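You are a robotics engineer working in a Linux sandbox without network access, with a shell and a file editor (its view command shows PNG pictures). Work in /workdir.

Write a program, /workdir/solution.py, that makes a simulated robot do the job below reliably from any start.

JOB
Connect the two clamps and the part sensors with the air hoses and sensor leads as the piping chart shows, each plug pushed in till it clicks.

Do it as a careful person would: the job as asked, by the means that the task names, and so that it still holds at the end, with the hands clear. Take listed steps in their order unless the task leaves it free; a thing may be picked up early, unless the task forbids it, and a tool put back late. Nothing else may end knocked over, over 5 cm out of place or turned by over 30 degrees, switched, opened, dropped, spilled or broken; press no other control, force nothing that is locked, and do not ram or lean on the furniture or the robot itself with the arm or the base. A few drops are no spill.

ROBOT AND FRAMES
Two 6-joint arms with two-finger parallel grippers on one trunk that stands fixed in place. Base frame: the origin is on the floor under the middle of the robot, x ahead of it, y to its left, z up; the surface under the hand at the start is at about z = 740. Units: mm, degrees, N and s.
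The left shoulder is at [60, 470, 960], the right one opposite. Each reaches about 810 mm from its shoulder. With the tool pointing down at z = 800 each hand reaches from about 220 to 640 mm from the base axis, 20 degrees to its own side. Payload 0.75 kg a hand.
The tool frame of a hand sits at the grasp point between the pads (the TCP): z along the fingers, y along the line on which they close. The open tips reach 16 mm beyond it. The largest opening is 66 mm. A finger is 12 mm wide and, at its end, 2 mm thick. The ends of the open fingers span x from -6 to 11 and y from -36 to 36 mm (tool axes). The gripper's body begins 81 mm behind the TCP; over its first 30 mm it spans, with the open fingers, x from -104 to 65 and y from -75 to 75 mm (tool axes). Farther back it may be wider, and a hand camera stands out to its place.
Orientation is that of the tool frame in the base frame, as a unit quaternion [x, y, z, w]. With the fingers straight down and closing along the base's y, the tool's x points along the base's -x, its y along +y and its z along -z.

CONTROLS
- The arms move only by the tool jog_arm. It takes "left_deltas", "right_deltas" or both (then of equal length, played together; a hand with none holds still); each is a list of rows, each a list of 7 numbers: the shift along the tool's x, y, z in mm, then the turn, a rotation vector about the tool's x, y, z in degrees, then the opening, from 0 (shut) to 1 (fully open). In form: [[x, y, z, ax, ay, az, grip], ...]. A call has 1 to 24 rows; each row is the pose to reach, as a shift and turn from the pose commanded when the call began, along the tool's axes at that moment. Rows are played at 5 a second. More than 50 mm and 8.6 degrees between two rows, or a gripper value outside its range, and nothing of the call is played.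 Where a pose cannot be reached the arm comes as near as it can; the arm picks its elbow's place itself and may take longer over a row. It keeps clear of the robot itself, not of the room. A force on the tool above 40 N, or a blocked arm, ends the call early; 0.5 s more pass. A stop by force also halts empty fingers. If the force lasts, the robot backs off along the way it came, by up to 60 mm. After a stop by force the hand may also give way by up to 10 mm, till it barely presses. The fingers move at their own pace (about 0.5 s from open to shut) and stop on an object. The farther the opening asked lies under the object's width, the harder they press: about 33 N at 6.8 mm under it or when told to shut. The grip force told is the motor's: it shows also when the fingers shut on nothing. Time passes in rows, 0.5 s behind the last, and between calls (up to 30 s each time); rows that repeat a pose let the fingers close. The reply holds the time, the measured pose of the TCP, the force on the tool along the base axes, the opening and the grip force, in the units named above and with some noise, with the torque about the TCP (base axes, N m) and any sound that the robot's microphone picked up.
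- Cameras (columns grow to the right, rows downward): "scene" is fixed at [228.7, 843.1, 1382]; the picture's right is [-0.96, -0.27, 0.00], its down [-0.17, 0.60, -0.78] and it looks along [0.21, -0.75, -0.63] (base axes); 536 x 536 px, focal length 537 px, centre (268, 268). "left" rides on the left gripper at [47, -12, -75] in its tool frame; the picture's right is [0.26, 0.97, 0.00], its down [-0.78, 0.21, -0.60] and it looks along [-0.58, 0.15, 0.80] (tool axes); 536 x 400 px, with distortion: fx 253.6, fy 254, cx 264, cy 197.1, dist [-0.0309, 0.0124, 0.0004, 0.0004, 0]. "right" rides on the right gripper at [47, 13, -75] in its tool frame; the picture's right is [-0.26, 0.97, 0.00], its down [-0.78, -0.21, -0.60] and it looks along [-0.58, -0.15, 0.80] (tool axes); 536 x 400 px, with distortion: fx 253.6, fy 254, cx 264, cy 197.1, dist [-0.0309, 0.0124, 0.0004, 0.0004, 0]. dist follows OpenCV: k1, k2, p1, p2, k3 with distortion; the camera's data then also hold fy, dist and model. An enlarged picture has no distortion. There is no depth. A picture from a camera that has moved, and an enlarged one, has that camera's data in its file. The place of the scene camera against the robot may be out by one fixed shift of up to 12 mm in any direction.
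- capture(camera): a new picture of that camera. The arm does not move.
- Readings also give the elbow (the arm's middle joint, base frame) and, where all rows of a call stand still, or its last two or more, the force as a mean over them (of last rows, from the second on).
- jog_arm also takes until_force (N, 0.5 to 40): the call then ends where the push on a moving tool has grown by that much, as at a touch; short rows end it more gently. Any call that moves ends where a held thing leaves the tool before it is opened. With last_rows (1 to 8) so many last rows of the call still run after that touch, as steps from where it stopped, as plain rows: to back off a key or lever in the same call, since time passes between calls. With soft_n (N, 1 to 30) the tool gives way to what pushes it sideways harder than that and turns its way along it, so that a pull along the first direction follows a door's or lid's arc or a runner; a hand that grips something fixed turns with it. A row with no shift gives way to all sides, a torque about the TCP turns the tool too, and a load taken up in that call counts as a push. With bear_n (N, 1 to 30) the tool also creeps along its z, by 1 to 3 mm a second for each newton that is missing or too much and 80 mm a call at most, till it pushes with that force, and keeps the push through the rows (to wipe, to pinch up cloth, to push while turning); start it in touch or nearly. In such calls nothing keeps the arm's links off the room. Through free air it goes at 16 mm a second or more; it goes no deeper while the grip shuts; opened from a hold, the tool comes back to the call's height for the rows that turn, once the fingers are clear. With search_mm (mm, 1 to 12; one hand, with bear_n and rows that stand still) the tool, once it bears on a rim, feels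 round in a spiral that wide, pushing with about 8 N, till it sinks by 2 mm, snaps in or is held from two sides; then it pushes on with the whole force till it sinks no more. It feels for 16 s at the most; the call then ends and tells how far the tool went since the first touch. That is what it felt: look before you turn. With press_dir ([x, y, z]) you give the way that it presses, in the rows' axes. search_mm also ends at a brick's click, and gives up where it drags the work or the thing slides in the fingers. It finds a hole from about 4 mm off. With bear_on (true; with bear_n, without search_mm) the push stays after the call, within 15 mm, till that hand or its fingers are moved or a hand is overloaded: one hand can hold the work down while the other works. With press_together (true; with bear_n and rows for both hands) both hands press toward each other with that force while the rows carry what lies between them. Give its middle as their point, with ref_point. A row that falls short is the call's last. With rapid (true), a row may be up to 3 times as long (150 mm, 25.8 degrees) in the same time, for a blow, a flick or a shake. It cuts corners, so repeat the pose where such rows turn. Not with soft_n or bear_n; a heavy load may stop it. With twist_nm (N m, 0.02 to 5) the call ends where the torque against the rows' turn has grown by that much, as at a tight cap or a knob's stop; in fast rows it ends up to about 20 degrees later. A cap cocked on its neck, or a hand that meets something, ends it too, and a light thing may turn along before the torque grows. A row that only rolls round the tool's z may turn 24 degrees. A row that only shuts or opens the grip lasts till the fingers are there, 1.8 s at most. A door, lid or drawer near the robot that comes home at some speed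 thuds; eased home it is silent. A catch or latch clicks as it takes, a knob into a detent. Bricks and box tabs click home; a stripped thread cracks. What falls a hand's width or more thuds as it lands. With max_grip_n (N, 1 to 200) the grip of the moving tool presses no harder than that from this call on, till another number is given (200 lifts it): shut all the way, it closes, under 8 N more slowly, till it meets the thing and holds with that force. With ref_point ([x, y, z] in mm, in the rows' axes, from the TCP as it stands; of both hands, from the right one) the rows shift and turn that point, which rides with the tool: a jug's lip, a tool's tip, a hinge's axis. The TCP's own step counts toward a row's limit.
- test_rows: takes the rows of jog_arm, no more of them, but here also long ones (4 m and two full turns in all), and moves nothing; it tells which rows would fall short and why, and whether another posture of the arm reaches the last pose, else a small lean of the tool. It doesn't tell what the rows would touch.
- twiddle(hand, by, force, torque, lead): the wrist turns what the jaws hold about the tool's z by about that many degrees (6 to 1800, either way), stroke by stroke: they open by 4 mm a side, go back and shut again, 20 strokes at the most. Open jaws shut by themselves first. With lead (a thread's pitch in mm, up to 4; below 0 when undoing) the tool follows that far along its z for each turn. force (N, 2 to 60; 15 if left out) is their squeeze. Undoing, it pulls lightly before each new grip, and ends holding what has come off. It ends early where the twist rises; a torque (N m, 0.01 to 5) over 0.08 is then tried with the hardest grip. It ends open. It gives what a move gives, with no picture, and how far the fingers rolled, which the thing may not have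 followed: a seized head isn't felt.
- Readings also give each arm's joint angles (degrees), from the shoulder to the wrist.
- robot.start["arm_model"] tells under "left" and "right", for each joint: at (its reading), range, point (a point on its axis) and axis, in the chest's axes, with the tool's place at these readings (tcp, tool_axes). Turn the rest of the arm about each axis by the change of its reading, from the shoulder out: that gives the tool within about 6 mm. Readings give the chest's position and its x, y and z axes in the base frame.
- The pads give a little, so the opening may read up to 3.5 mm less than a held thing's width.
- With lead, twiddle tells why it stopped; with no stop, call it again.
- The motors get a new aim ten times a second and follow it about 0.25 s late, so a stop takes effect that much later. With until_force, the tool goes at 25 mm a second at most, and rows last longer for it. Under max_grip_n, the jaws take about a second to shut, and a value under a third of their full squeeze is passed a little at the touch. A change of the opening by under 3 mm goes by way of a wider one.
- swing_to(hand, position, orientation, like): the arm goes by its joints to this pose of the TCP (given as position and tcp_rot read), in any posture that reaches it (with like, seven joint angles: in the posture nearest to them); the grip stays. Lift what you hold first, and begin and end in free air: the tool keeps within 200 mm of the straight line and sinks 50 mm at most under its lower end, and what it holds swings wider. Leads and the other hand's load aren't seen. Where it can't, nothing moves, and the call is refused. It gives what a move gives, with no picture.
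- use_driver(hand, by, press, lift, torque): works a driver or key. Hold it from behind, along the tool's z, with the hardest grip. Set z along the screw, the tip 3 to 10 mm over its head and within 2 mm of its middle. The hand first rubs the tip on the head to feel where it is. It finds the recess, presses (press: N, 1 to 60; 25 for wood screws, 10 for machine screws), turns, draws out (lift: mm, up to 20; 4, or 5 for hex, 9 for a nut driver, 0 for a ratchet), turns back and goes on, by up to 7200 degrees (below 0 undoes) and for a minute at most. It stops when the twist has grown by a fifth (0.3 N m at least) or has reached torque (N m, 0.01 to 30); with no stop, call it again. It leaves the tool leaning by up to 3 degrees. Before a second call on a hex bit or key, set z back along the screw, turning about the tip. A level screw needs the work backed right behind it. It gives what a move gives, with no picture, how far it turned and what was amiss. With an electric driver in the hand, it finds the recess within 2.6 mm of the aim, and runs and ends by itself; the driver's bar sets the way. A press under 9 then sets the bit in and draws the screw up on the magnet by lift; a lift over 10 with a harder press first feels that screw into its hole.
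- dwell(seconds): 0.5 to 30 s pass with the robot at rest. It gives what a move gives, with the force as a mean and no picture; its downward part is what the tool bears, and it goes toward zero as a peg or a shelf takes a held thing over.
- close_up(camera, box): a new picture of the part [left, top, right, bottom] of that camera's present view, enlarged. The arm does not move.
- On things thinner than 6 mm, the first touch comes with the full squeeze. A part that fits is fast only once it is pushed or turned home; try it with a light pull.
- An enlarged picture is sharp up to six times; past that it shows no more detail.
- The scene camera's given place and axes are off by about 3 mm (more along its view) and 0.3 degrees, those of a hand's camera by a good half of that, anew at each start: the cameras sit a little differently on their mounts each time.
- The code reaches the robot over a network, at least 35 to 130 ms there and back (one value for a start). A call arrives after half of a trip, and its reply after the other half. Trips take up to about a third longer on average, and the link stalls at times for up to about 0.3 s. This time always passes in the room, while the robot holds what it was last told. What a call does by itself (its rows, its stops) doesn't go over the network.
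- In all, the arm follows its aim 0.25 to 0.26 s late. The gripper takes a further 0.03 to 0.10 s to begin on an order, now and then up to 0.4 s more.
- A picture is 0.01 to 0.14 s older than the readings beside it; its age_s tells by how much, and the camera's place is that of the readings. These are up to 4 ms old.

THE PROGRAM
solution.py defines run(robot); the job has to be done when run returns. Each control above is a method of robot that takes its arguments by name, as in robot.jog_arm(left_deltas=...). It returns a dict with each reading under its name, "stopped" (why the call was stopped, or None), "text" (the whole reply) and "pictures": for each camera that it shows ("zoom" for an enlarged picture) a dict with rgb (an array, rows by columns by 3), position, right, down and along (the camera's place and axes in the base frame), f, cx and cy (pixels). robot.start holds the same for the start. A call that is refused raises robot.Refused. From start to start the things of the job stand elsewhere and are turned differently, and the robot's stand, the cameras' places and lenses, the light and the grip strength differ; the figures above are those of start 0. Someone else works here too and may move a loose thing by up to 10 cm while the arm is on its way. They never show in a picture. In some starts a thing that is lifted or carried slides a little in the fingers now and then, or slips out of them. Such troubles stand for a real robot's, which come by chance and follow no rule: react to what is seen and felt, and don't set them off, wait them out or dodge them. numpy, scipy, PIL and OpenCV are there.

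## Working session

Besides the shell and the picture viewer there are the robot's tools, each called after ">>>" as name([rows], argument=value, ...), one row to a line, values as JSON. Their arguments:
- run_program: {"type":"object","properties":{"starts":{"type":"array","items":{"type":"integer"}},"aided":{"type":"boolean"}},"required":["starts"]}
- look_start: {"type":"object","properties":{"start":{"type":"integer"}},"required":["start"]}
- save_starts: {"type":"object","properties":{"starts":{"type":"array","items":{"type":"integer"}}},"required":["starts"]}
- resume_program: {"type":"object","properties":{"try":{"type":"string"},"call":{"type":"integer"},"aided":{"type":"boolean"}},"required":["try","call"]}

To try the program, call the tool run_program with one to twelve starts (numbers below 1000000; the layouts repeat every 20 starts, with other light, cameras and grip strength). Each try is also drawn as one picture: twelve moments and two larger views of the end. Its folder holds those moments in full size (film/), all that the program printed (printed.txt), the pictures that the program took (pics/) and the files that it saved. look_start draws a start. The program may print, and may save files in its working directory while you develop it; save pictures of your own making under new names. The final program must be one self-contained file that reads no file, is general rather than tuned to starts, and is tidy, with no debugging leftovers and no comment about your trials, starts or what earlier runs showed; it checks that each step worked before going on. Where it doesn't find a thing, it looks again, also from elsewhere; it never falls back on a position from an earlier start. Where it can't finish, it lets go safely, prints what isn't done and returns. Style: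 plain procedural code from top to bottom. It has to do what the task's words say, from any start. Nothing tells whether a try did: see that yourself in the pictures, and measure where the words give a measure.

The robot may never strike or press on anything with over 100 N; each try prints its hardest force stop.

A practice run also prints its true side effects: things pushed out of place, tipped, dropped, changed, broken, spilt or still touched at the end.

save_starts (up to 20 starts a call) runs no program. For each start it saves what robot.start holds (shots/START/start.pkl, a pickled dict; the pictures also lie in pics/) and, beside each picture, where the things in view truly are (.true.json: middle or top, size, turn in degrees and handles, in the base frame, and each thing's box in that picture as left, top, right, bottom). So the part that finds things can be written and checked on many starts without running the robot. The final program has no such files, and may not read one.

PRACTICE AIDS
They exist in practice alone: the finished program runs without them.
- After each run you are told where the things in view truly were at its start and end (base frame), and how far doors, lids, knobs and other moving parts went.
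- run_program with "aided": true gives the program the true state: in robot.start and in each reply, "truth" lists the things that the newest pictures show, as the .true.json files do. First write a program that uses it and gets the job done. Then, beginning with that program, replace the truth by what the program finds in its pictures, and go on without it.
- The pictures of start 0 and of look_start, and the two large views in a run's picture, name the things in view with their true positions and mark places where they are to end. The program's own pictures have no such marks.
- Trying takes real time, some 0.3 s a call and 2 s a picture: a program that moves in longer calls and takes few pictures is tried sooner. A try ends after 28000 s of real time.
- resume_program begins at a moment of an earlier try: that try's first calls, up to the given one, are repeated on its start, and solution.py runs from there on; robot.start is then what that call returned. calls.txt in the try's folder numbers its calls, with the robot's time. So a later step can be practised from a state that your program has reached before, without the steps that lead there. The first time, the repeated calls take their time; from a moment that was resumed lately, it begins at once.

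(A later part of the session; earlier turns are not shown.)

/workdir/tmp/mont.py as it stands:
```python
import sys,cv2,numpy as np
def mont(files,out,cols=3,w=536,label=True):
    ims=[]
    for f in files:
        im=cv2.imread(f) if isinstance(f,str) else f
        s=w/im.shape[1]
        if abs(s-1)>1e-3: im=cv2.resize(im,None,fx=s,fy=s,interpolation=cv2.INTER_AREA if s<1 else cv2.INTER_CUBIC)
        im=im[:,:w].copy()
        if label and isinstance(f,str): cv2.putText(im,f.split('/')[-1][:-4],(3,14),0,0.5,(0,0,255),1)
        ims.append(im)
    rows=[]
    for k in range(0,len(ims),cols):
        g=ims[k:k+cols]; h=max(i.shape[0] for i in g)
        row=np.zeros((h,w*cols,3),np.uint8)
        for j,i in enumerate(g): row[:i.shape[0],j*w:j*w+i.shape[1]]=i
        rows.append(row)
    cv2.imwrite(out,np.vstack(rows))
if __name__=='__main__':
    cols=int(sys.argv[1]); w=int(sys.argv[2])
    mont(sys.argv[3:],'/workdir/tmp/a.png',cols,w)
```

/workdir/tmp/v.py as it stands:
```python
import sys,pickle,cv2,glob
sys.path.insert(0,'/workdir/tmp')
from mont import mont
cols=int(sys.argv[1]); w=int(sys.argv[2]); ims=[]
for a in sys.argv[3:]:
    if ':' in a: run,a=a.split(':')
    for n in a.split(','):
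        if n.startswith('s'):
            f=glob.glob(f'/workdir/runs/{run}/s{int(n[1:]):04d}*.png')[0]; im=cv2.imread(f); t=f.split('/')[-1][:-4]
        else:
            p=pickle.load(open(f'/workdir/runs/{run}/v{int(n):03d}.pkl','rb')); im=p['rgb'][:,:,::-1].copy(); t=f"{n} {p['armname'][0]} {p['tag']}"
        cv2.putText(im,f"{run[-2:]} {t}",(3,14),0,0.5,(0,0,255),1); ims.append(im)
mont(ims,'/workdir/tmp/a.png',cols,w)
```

```bash
cd /workdir && grep -E "TAKE|PULL|SEATED|TROUBLE" runs/031_start114/log.txt | cut -c1-150; grep -B75 "does not click" runs/031_start112/log.txt | cut -c1-200
```

```text
[c33 v13 89s] TAKE left PART [-126, 52, 11] [-0.09, -1.0, -0.02] cost 1.6 left 56.0 [-0.0, -0.02, 1.0] t 71.5
[c57 v17 142s] SEATED left PART t 114.3
[c65 v19 159s] TAKE B [-80, 408, 11] [-0.6, 0.71, -0.36] cost 3.1 left 56.0 [-0.23, 0.27, 0.93] t 132.8
[c88 v23 205s] SEATED B t 164.0
[c97 v26 231s] TAKE right PART [-159, -12, 11] [0.01, 1.0, 0.04] cost 2.1 right 56.0 [0.0, -0.04, 1.0] t 181.5
[c120 v30 281s] SEATED right PART t 222.7
[c126 v32 293s] TAKE C [-137, -371, 10] [-0.79, -0.47, -0.38] cost 1.8 right 56.0 [-0.33, -0.19, 0.92] t 234.0
[c153 v36 347s] SEATED C t 269.6
[c162 v39 368s] TAKE left ARM [-169, 39, 10] [0.16, -0.99, 0.02] cost 2.1 left 62.0 [-0.0, 0.02, 1.0] t 285.9
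[c173 v41 387s] PULL [-229, 460, 9]
[c189 v43 436s] SEATED left ARM t 335.5
[c195 v45 450s] TAKE A [-212, 465, 10] [-0.69, 0.54, -0.48] cost 2.5 left 50.0 [-0.38, 0.29, 0.88] t 347.5
[c219 v49 503s] SEATED A t 382.3
[c228 v52 526s] TAKE right ARM [-112, -396, 9] [-0.02, -1.0, -0.03] cost 1.6 right 56.0 [0.0, -0.03, 1.0] t 400.3
[c238 v54 541s] PULL [-229, -70, 9]
[c256 v57 588s] SEATED right ARM t 445.8
[c265 v59 608s] TAKE D [-240, -79, 10] [-0.76, 0.49, -0.42] cost 1.6 right 62.0 [-0.35, 0.23, 0.91] t 462.3
[c286 v63 661s] SEATED D t 493.1
[c313 v74 861s] TAKE 1 [-251, -479, 9] [0.03, -1.0, -0.03] cost 2.0 right 56.0 [0.0, -0.03, 1.0] t 598.3
[c323 v76 897s] PULL [-248, 229, 9]
[c339 v78 957s] SEATED 1 t 668.5
[c346 v80 974s] TAKE left SHUT [-148, 267, 11] [-0.54, 0.6, -0.59] cost 1.6 left 56.0 [-0.39, 0.44, 0.81] t 682.4
[c370 v84 1027s] SEATED left SHUT t 713.1
[c400 v95 1221s] TAKE 3 [-134, 467, 8] [0.55, 0.83, -0.01] cost 2.9 left 56.0 [0.01, 0.01, 1.0] t 819.3
[c411 v97 1266s] PULL [-248, -193, 9]
[c428 v99 1324s] SEATED 3 t 898.1
[c435 v101 1339s] TAKE right SHUT [-218, -199, 14] [-0.67, -0.55, -0.5] cost 1.5 right 56.0 [-0.39, -0.32, 0.86] t 911.4
[c459 v105 1385s] SEATED right SHUT t 941.6
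[c470 v108 1406s] TAKE left OPEN [-296, 158, 9] [-0.45, -0.89, 0.01] cost 1.7 left 56.0 [0.01, 0.01, 1.0] t 959.5
[c495 v112 1453s] SEATED left OPEN t 997.6
[c503 v114 1466s] TAKE 2 [-129, 422, 12] [-0.27, 0.72, -0.64] cost 3.1 left 68.0 [-0.23, 0.6, 0.77] t 1009.3
[c527 v118 1514s] SEATED 2 t 1042.2
[c538 v121 1532s] TAKE right OPEN [-224, -34, 12] [-0.02, 0.99, 0.15] cost 1.6 right 56.0 [0.0, -0.15, 0.99] t 1060.5
[c568 v126 1579s] SEATED right OPEN t 1101.9
[c576 v128 1591s] TAKE 4 [-174, -410, 12] [-0.53, -0.61, -0.59] cost 1.8 right 56.0 [-0.39, -0.44, 0.81] t 1114.9
[c614 v135 1653s] SEATED 4 t 1161.1
[c292 v66 673s]   drive left [246.0, 9.0, 1000.0] len 271 err [-2.0, 1.0, 1.2] dq [-0.24, -0.27, 0.23, 0.16, 0.19, -0.02] q [-68.0, 29.0, 60.0, 0.0, 91.0, 52.0] F [-3.5, 9.1, -2.6]
[c293 v67 674s]   sight left rims 126 True moved [0.11, -0.03, -0.07] [0.0, -0.0, 0.4] 0.1s
[c293 v67 676s] LINES yellow [64, 65, 66, 67] 1.8s
[c293 v67 676s]      0  0.33 - [-22, 280, 2] [-0.74, -0.57, -0.36] w 7.6 to [-134, 303, 234]
[c293 v67 678s] LINES blue [64, 65, 66, 67] 1.7s
[c293 v67 678s]      0  0.83 - [-253, 410, 10] [0.02, 0.97, -0.24] w 26.6 mate 1
[c293 v67 678s]      1  0.75 S [-246, 39, 9] [0.02, -0.99, -0.11] w 26.6 mate 0
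[c293 v67 681s] LINES black [64, 65, 66, 67] 3.3s
[c293 v67 681s]      0  0.88 S [-284, 19, 11] [0.01, 1.0, 0.01] w 11.8 to [-285, -319, 23]
[c293 v67 681s]      1  0.87 - [-208, 407, 9] [0.06, 1.0, -0.01] w 25.7 mate 2
[c293 v67 681s]      2  0.62 S [-208, 37, 7] [0.04, -1.0, -0.06] w 25.7 mate 1
[c293 v67 681s]    offer 3.8 blue [-253, 410, 10] left SHUT 1.9 None
[c293 v67 681s]    offer 1.5 blue [-246, 39, 9] left SHUT 1.8 None
[c293 v67 681s] TAKE left SHUT [-246, 39, 9] [0.02, -0.99, -0.11] cost 1.8 left 62.0 [0.0, -0.11, 0.99] t 540.9
[c296 v67 693s]   drive left [310.0, 29.0, 800.0] len 212 err [1.4, -0.1, -1.1] dq [0.18, 0.24, -0.16, -0.33, -0.07, 0.18] q [-56.0, 33.0, 97.0, -22.0, 34.0, -131.0] F [0.8, -1.4, 3.0]
[c297 v68 695s]   near (array([-0.9, -0.1,  0.5]), 7) 0.3s
[c297 v68 695s]   room 23.0
[c298 v68 696s]   drive left [309.0, 22.0, 772.0] len 28 err [1.5, 0.6, 0.5] dq [0.17, -0.02, -0.12, 0.36, 0.15, -0.57] q [-55.0, 36.0, 100.0, -39.0, 24.0, -114.0] F [1.8, -1.8, 1.7]
[c299 v68 697s]   drive left [309.0, 17.0, 761.0] len 13 err [-0.5, 0.5, -0.4] dq [0.06, 0.01, 0.13, -0.55, 0.06, 0.69] q [-56.0, 38.0, 99.0, -40.0, 24.0, -112.0] F [-3.8, 4.7, 3.4]
[c300 v68 698s]   drive left [309.0, 15.0, 759.0] len 3 err [-0.4, 0.9, 0.0] dq [0.09, -0.11, 0.28, -0.6, -0.02, 0.81] q [-56.0, 39.0, 99.0, -41.0, 23.0, -112.0] F [-2.8, 4.6, 4.1]
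[c301 v68 699s]   drive left [309.0, 14.0, 756.0] len 4 err [0.1, 1.5, 0.1] dq [0.17, -0.16, 0.34, -0.63, -0.03, 0.9] q [-56.0, 39.0, 99.0, -41.0, 23.0, -112.0] F [-3.9, 5.7, 5.0]
[c303 v68 704s]   drive left [306.0, 13.0, 796.0] len 40 err [0.6, 0.7, 0.2] dq [0.07, -0.1, 0.19, -0.1, -0.22, 0.34] q [-56.0, 34.0, 99.0, -34.0, 27.0, -119.0] F [4.5, -5.8, -4.5]
[c304 v69 705s]   held 0.83 [31.7 -0.  24.5] [62.8  0.2] w 16.5
[c306 v69 718s]   drive left [509.0, 108.0, 843.0] len 228 err [-2.0, -0.0, -1.5] dq [-0.12, -0.11, 0.2, -0.59, -0.24, 0.36] q [-53.0, 41.0, 95.0, 94.0, 45.0, -128.0] F [-4.2, 5.4, 2.0]
[c306 v69 718s] INSERT left SHUT t 573.2
[c307 v70 720s]   held 0.26 [31.7 -0.  24.5] [62.8  0.2] w 14.5
[c307 v70 720s]   socket 0.6 (array([-0.6, -1.5,  0.3]), 'TIP', array([-1.8,  1.5, 11.2]))
[c308 v70 722s]   drive left [508.0, 107.0, 839.0] len 4 err [0.3, 0.8, -0.3] dq [0.03, 0.07, -0.04, -0.11, 0.18, 0.45] q [-53.0, 42.0, 94.0, 95.0, 46.0, -128.0] F [-3.4, 5.0, 2.8]
[c309 v70 723s]    inch 5 tip [0.6, 0.7, 5.3] tilt [-0.0, 0.2] F [-4.1, 4.4, 2.4]
[c310 v71 725s]   held 0.24 [31.7 -0.  24.5] [62.8  0.2] w 14.5
[c310 v71 725s]   socket 0.63 (array([-0.7, -1.5,  0.2]), 'TIP', array([0.8, 0.8, 5.4]))
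[c311 v71 726s]    inch 3 tip [1.0, -1.3, 2.7] tilt [0.0, -0.2] F [-3.6, 3.3, 2.5]
[c312 v71 728s]    inch 2 tip [-0.2, -0.5, 1.1] tilt [-0.5, 0.7] F [-4.0, 5.0, 2.1]
[c313 v71 730s]    bear 5 [0.0, 0.0, -1.5] tip [0.0, -2.3, -6.0] tilt [0.1, 0.2] F [0.5, -1.0, 1.5]
[c314 v71 733s]    bear 13.0 [-0.0, 1.9, -4.0] tip [0.8, 2.4, -14.5] tilt [0.2, 0.5] F [-3.1, -1.1, 7.5]
[c315 v71 735s]    bear 17.5 [-0.6, -0.0, -10.0] tip [1.7, 1.4, -15.8] tilt [0.5, 0.6] F [-3.9, 4.8, 14.3]
[c316 v71 737s]    bear 18.8 [-2.0, -1.1, -15.0] tip [1.8, 0.5, -18.0] tilt [0.7, 0.0] F [2.2, -0.3, 15.5]
[c317 v71 741s]    bear 21.0 [-3.5, -1.5, -15.0] tip [0.6, 0.6, -20.6] tilt [-1.5, 0.3] F [0.2, 8.0, 18.9]
[c319 v71 747s]   drive left [510.0, 105.0, 846.0] len 34 err [1.1, -1.0, 3.0] dq [0.06, -0.23, -0.12, 0.16, -0.14, -0.07] q [-53.0, 41.0, 92.0, 91.0, 46.0, -125.0] F [4.3, -6.0, -5.6]
[c320 v72 749s]   held 0.23 [31.7 -0.  24.5] [62.8  0.2] w 14.5
[c320 v72 749s]   socket 0.45 (array([-0.9, -1.7,  0.7]), 'TIP', array([ 2.4, -2.5, 17.6]))
[c321 v72 752s]   drive left [508.0, 106.0, 839.0] len 10 err [0.5, -1.9, 3.2] dq [-0.09, -0.17, -0.25, 0.01, 0.06, 0.24] q [-54.0, 42.0, 93.0, 94.0, 46.0, -128.0] F [0.8, -0.2, 3.0]
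[c322 v72 753s]    inch 5 tip [0.5, -0.6, 6.0] tilt [0.4, 0.2] F [-0.4, -0.1, 2.3]
[c323 v73 754s]   held 0.23 [31.7 -0.  24.5] [62.8  0.2] w 14.5
[c323 v73 755s]   socket 0.7 (array([-0.5, -1.3,  0.2]), 'TIP', array([ 0.1, -1. ,  6.4]))
[c324 v73 756s]    inch 3 tip [-0.3, -1.3, 3.0] tilt [0.4, -0.1] F [0.7, -1.0, 1.1]
[c325 v73 757s]    inch 2 tip [-0.3, 0.6, 1.4] tilt [0.6, 0.1] F [-0.2, 0.4, 2.2]
[c326 v73 760s]    bear 5 [0.0, -0.0, -1.5] tip [-2.4, 0.7, -9.8] tilt [-0.6, 0.2] F [-4.7, 5.0, 2.2]
[c327 v73 763s]    bear 13.0 [1.9, -0.6, -4.0] tip [-1.7, 3.6, -19.2] tilt [-0.7, 0.5] F [-3.7, 3.1, 3.4]
[c328 v73 765s]    bear 22.2 [3.3, -3.4, -10.0] tip [0.3, 2.2, -20.9] tilt [0.4, 0.4] F [-6.4, 8.2, 15.3]
[c330 v73 772s]   drive left [509.0, 108.0, 845.0] len 35 err [0.2, 1.0, 0.1] dq [0.05, -0.04, 0.02, -0.2, 0.09, -0.24] q [-54.0, 41.0, 94.0, 93.0, 47.0, -128.0] F [1.5, -3.3, -4.9]
[c331 v74 773s]   held 0.26 [31.7 -0.  24.5] [62.8  0.2] w 14.5
[c331 v74 773s]   socket 0.5 (array([-0.9, -1.4,  0.6]), 'TIP', array([ 1.2,  2.5, 14.8]))
[c332 v74 776s]   drive left [508.0, 106.0, 839.0] len 7 err [-1.0, 0.6, -1.7] dq [-0.02, 0.03, 0.26, 0.08, -0.12, -0.12] q [-54.0, 42.0, 93.0, 93.0, 47.0, -128.0] F [-3.0, 5.3, 2.7]
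[c333 v74 777s]    inch 5 tip [-0.7, 0.9, 4.7] tilt [-0.3, 0.3] F [-3.8, 5.5, 1.6]
[c334 v75 779s]   held 0.26 [31.7 -0.  24.5] [62.8  0.2] w 14.5
[c334 v75 779s]   socket 0.7 (array([-0.4, -1.3,  0.1]), 'TIP', array([-1.2,  0.7,  5.2]))
[c335 v75 781s]    inch 3 tip [-1.3, 0.2, 2.4] tilt [-0.3, 0.2] F [-3.7, 6.1, 2.9]
[c336 v75 783s]    inch 2 tip [1.0, 0.3, 2.8] tilt [0.2, 0.1] F [-3.4, 4.6, 2.7]
[c337 v75 784s]    inch 1.5 tip [-0.7, 0.1, 0.9] tilt [-0.2, -0.1] F [-3.9, 5.9, 1.6]
[c338 v75 787s]    bear 5 [0.0, -0.0, -1.5] tip [-1.1, -0.2, -7.8] tilt [-0.4, 0.3] F [-3.9, 5.1, 3.9]
[c339 v75 790s]    bear 13.0 [0.9, 0.2, -4.0] tip [0.4, 3.0, -18.3] tilt [-0.4, 0.3] F [-1.5, 0.2, 2.2]
[c340 v75 793s]    bear 21.3 [0.6, -2.2, -10.0] tip [0.8, 2.3, -20.7] tilt [0.3, 0.5] F [-4.9, 6.8, 14.5]
[c342 v75 799s]   drive left [510.0, 108.0, 845.0] len 35 err [0.8, -0.9, 0.7] dq [0.04, 0.02, -0.21, 0.02, -0.12, 0.23] q [-54.0, 42.0, 92.0, 91.0, 48.0, -126.0] F [2.4, -4.6, -4.8]
[c343 v76 800s]   held 0.22 [31.7 -0.  24.5] [62.8  0.2] w 14.5
[c343 v76 800s]   socket 0.44 (array([-0.9, -1.4,  0.5]), 'TIP', array([ 2.7,  1.1, 15.3]))
[c344 v76 803s]   drive left [508.0, 106.0, 839.0] len 8 err [0.5, -0.6, -1.0] dq [0.06, 0.14, -0.05, 0.29, -0.22, 0.05] q [-54.0, 43.0, 92.0, 92.0, 48.0, -127.0] F [0.3, -0.7, 1.7]
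[c345 v76 805s]    inch 5 tip [0.0, -0.3, 4.7] tilt [-0.0, -0.0] F [1.4, -2.0, 2.1]
[c346 v77 806s]   held 0.28 [31.7 -0.  24.5] [62.8  0.2] w 14.5
[c346 v77 806s]   socket 0.68 (array([-0.5, -1.5,  0.3]), 'TIP', array([-0.3, -0.2,  4.9]))
[c347 v77 808s]    inch 3 tip [-0.3, 0.1, 2.6] tilt [0.1, 1.0] F [-1.5, 2.1, 2.9]
[c348 v77 810s]    bear 5 [0.0, -0.0, -1.5] tip [-1.9, 1.6, -9.6] tilt [-0.4, 0.7] F [-0.7, 0.2, 1.8]
[c349 v77 813s]    bear 13.0 [1.5, -1.3, -4.0] tip [-2.0, 0.3, -18.2] tilt [-0.3, 0.6] F [-3.7, 2.7, 1.9]
[c350 v77 816s]    bear 21.2 [3.1, -1.5, -10.0] tip [-0.6, 0.5, -21.2] tilt [0.2, 0.4] F [-5.7, 2.9, 12.4]
[c352 v77 822s]   drive left [508.0, 106.0, 846.0] len 36 err [0.4, -0.2, 2.0] dq [0.04, -0.22, 0.11, 0.29, -0.07, 0.06] q [-53.0, 41.0, 94.0, 94.0, 46.0, -127.0] F [3.3, -5.7, -5.1]
[c352 v77 822s] TROUBLE Trouble('the plug does not click in')
```

```bash
cd /workdir && python3 tmp/v.py 4 500 031_start112:69,70,73,77 031_start114:64,65,66,67,68,69,70,71; grep -A70 "SEATED D" runs/031_start114/log.txt | grep -v "drive\|sight\|swing" | cut -c1-150
```

```text
[c286 v63 661s] SEATED D t 493.1
[c295 v66 680s] LINES yellow [64, 65, 66] 0.9s
[c295 v66 681s] LINES blue [64, 65, 66] 0.8s
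[c295 v66 681s]      0  0.34 S [-134, 468, 8] [0.52, 0.85, 0.02] w 10.6 to [-277, 160, 11]
[c295 v66 683s] LINES black [64, 65, 66] 2.1s
[c295 v66 683s]      0  0.7 - [-224, -31, 9] [0.08, 0.99, -0.15] w 1.8 to [-215, -367, 24]
[c295 v66 683s]      1  0.69 S [-288, 146, 21] [-0.38, -0.88, 0.29] w 25.8 mate 2
[c295 v66 683s]      2  0.53 S [-152, 489, 12] [0.23, 0.97, 0.13] w 25.8 mate 1
[c297 v67 693s] LINES yellow [64, 65, 66, 67] 3.5s
[c297 v67 693s]      0  0.55 - [61, -27, 12] [-0.55, 0.51, -0.66] w 8.6 to [187, -298, 0]
[c297 v67 693s]      1  0.48 - [63, 12, 12] [-0.38, 0.3, -0.88] w 13.2 mate 2
[c297 v67 693s]      2  0.47 - [64, 167, 14] [-0.25, -0.06, -0.97] w 13.2 mate 1
[c297 v67 693s]      3  0.36 - [10, -26, 86] [-0.49, 0.57, -0.66] w 8.4 to [187, -268, 0]
[c297 v67 693s]      4  0.33 - [16, 59, 83] [-0.17, 0.01, -0.99] w 7.3 to [153, 160, 0]
[c297 v67 696s] LINES blue [64, 65, 66, 67] 1.9s
[c297 v67 696s]      0  0.57 - [-249, -108, 14] [-0.21, 0.56, -0.8] w 7.9 to [-187, 48, 258]
[c297 v67 696s]      1  0.34 S [-134, 468, 8] [0.52, 0.85, 0.02] w 10.9 to [-277, 161, 0]
[c297 v67 701s] LINES black [64, 65, 66, 67] 3.4s
[c297 v67 701s]      0  0.69 S [-288, 147, 21] [-0.38, -0.87, 0.32] w 25.5 mate 1
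[c297 v67 701s]      1  0.53 S [-152, 488, 12] [0.22, 0.97, 0.13] w 25.5 mate 0
[c297 v67 701s]      2  0.31 - [-224, -39, 12] [0.14, -0.21, -0.97] w 5.0 to [-222, -205, 12]
[c297 v67 701s]    offer 22.6 blue [-249, -108, 14] left SHUT 2.6 None
[c297 v67 701s]    offer 22.3 blue [-249, -108, 14] left SHUT 2.6 [-248, -18, 9]
[c297 v67 701s]    offer 26.3 blue [-249, -108, 14] 1 1.3 None
[c297 v67 701s]    offer 23.7 blue [-249, -108, 14] 1 1.3 [-248, -121, 9]
[c302 v69 729s] LINES yellow [64, 65, 66, 67, 68, 69] 7.3s
[c302 v69 729s]      0  0.44 - [66, 167, 13] [-0.13, -0.04, -0.99] w 8.6 to [46, 43, 44]
[c302 v69 729s]      1  0.33 - [64, -67, 13] [-0.49, 0.59, -0.64] w 8.1 to [186, -344, 1]
[c302 v69 729s]      2  0.31 - [315, 160, 11] [0.14, -0.99, 0.04] w -4.2 to [566, 264, 152]
[c302 v69 735s] LINES blue [64, 65, 66, 67, 68, 69] 4.1s
[c302 v69 735s]      0  0.75 S [-250, -106, 9] [-0.07, 0.99, -0.15] w 10.6 to [-156, -115, 143]
[c302 v69 735s]      1  0.34 S [-134, 468, 8] [0.52, 0.85, 0.02] w 11.0 to [-277, 160, 3]
[c302 v69 741s] LINES black [64, 65, 66, 67, 68, 69] 5.6s
[c302 v69 741s]      0  0.69 S [-288, 146, 21] [-0.38, -0.88, 0.29] w 25.4 mate 1
[c302 v69 741s]      1  0.53 S [-152, 489, 12] [0.23, 0.97, 0.13] w 25.4 mate 0
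[c302 v69 741s]      2  0.32 - [-222, -35, 11] [-0.53, 0.63, -0.57] w 5.1 to [-226, -337, 2]
[c302 v69 741s]    offer 38.7 blue [-250, -106, 9] left SHUT 3.8 None
[c302 v69 741s]    offer 22.8 blue [-250, -106, 9] left SHUT 3.8 [-248, -18, 9]
[c302 v69 741s]    offer 23.8 blue [-250, -106, 9] 1 2.0 [-248, -121, 9]
[c309 v72 776s] LINES yellow [64, 65, 66, 67, 68, 69, 70, 71, 72] 9.2s
[c309 v72 776s]      0  0.44 - [66, 167, 13] [-0.13, -0.04, -0.99] w 8.6 to [40, 20, 107]
[c309 v72 776s]      1  0.33 - [64, -67, 13] [-0.49, 0.58, -0.65] w 7.8 to [42, -20, 53]
[c309 v72 776s]      2  0.31 - [315, 160, 11] [0.14, -0.99, 0.04] w -4.2 to [574, 255, 141]
[c309 v72 783s] LINES blue [64, 65, 66, 67, 68, 69, 70, 71, 72] 6.7s
[c309 v72 783s]      0  0.81 S [-250, -106, 8] [0.03, 1.0, 0.01] w 26.9 mate 1
[c309 v72 783s]      1  0.72 S [-251, -479, 9] [0.03, -1.0, -0.03] w 26.9 mate 0
[c309 v72 783s]      2  0.34 S [-134, 468, 8] [0.52, 0.85, 0.02] w 11.0 to [-277, 160, 3]
[c309 v72 794s] LINES black [64, 65, 66, 67, 68, 69, 70, 71, 72] 10.0s
[c309 v72 794s]      0  0.7 S [-226, -403, 10] [0.0, -1.0, -0.0] w 26.0 mate 2
[c309 v72 794s]      1  0.69 S [-288, 146, 21] [-0.38, -0.88, 0.29] w 25.3 mate 3
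```

View /workdir/tmp/a.png

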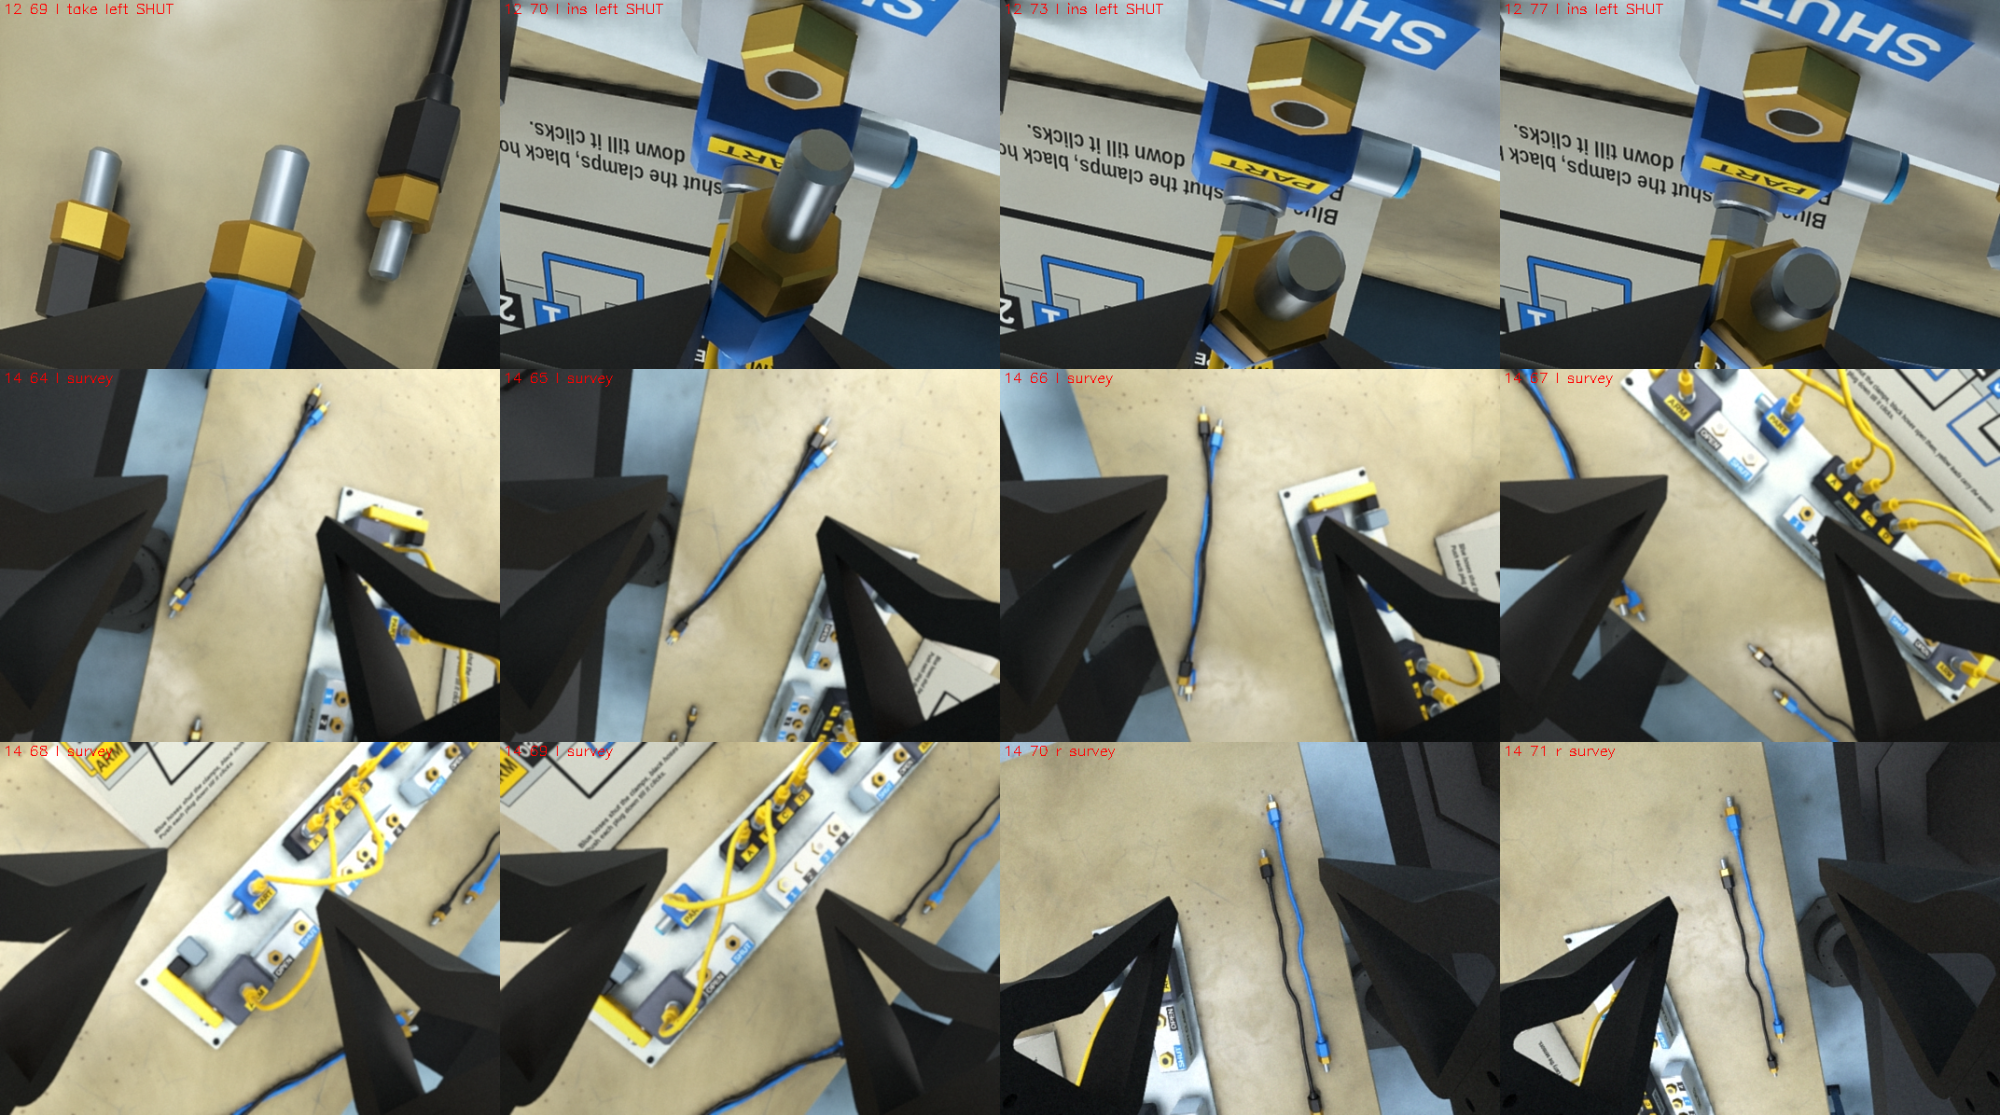

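```bash
cd /workdir && grep -h "  held" runs/0{24,25,28,30,31}_start*/log.txt | awk '{print $5}' | sort -n | uniq -c | head -24 | tr '\n' ';'; echo; grep "  held 0.[0-3]" runs/0{24,25,28,30,31}_start*/log.txt | cut -c1-130; echo; grep -h "  socket" runs/0{24,25,28,30,31}_start*/log.txt | wc -l; grep "  socket.*None" runs/0{24,25,28,30,31}_start*/log.txt | cut -c1-100
```

```text
      1 0.21;      2 0.22;      5 0.23;      4 0.24;      1 0.25;      5 0.26;      1 0.28;      1 0.45;      1 0.51;      2 0.53;      3 0.54;      2 0.55;      1 0.56;      5 0.57;      3 0.58;      5 0.59;      9 0.6;      4 0.61;      7 0.62;     16 0.63;     20 0.64;     23 0.65;     22 0.66;     26 0.67;
runs/024_start2/log.txt:[c400 v92 922s]   held 0.26 [28.9 -0.  26.8] [61.8 -0.1] w 0.0
runs/024_start3/log.txt:[c330 v76 787s]   held 0.22 [31.8 -0.5 24.6] [62.  -0.4] w 0.7
runs/024_start3/log.txt:[c333 v77 793s]   held 0.23 [31.8 -0.5 24.6] [62.  -0.4] w 0.6
runs/024_start3/log.txt:[c347 v78 825s]   held 0.21 [31.8 -0.5 24.6] [62.  -0.4] w 0.6
runs/024_start3/log.txt:[c350 v79 831s]   held 0.24 [31.8 -0.5 24.6] [62.  -0.4] w 0.6
runs/024_start3/log.txt:[c363 v80 865s]   held 0.25 [31.8 -0.5 24.6] [62.  -0.4] w 0.7
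runs/024_start3/log.txt:[c366 v81 871s]   held 0.23 [31.8 -0.5 24.6] [62.  -0.4] w 0.7
runs/024_start3/log.txt:[c377 v82 896s]   held 0.23 [31.8 -0.5 24.6] [62.  -0.4] w 0.6
runs/024_start3/log.txt:[c380 v83 902s]   held 0.24 [31.8 -0.5 24.6] [62.  -0.4] w 0.6
runs/024_start8/log.txt:[c40 v15 105s]   held 0.24 [24.9 -0.1 25.2] [56.  -0.4] w 0.0
runs/024_start8/log.txt:[c143 v39 373s]   held 0.26 [24.3  0.1 23.7] [55.8  0.4] w 0.0
runs/031_start112/log.txt:[c307 v70 720s]   held 0.26 [31.7 -0.  24.5] [62.8  0.2] w 14.5
runs/031_start112/log.txt:[c310 v71 725s]   held 0.24 [31.7 -0.  24.5] [62.8  0.2] w 14.5
runs/031_start112/log.txt:[c320 v72 749s]   held 0.23 [31.7 -0.  24.5] [62.8  0.2] w 14.5
runs/031_start112/log.txt:[c323 v73 754s]   held 0.23 [31.7 -0.  24.5] [62.8  0.2] w 14.5
runs/031_start112/log.txt:[c331 v74 773s]   held 0.26 [31.7 -0.  24.5] [62.8  0.2] w 14.5
runs/031_start112/log.txt:[c334 v75 779s]   held 0.26 [31.7 -0.  24.5] [62.8  0.2] w 14.5
runs/031_start112/log.txt:[c343 v76 800s]   held 0.22 [31.7 -0.  24.5] [62.8  0.2] w 14.5
runs/031_start112/log.txt:[c346 v77 806s]   held 0.28 [31.7 -0.  24.5] [62.8  0.2] w 14.5

1668
```

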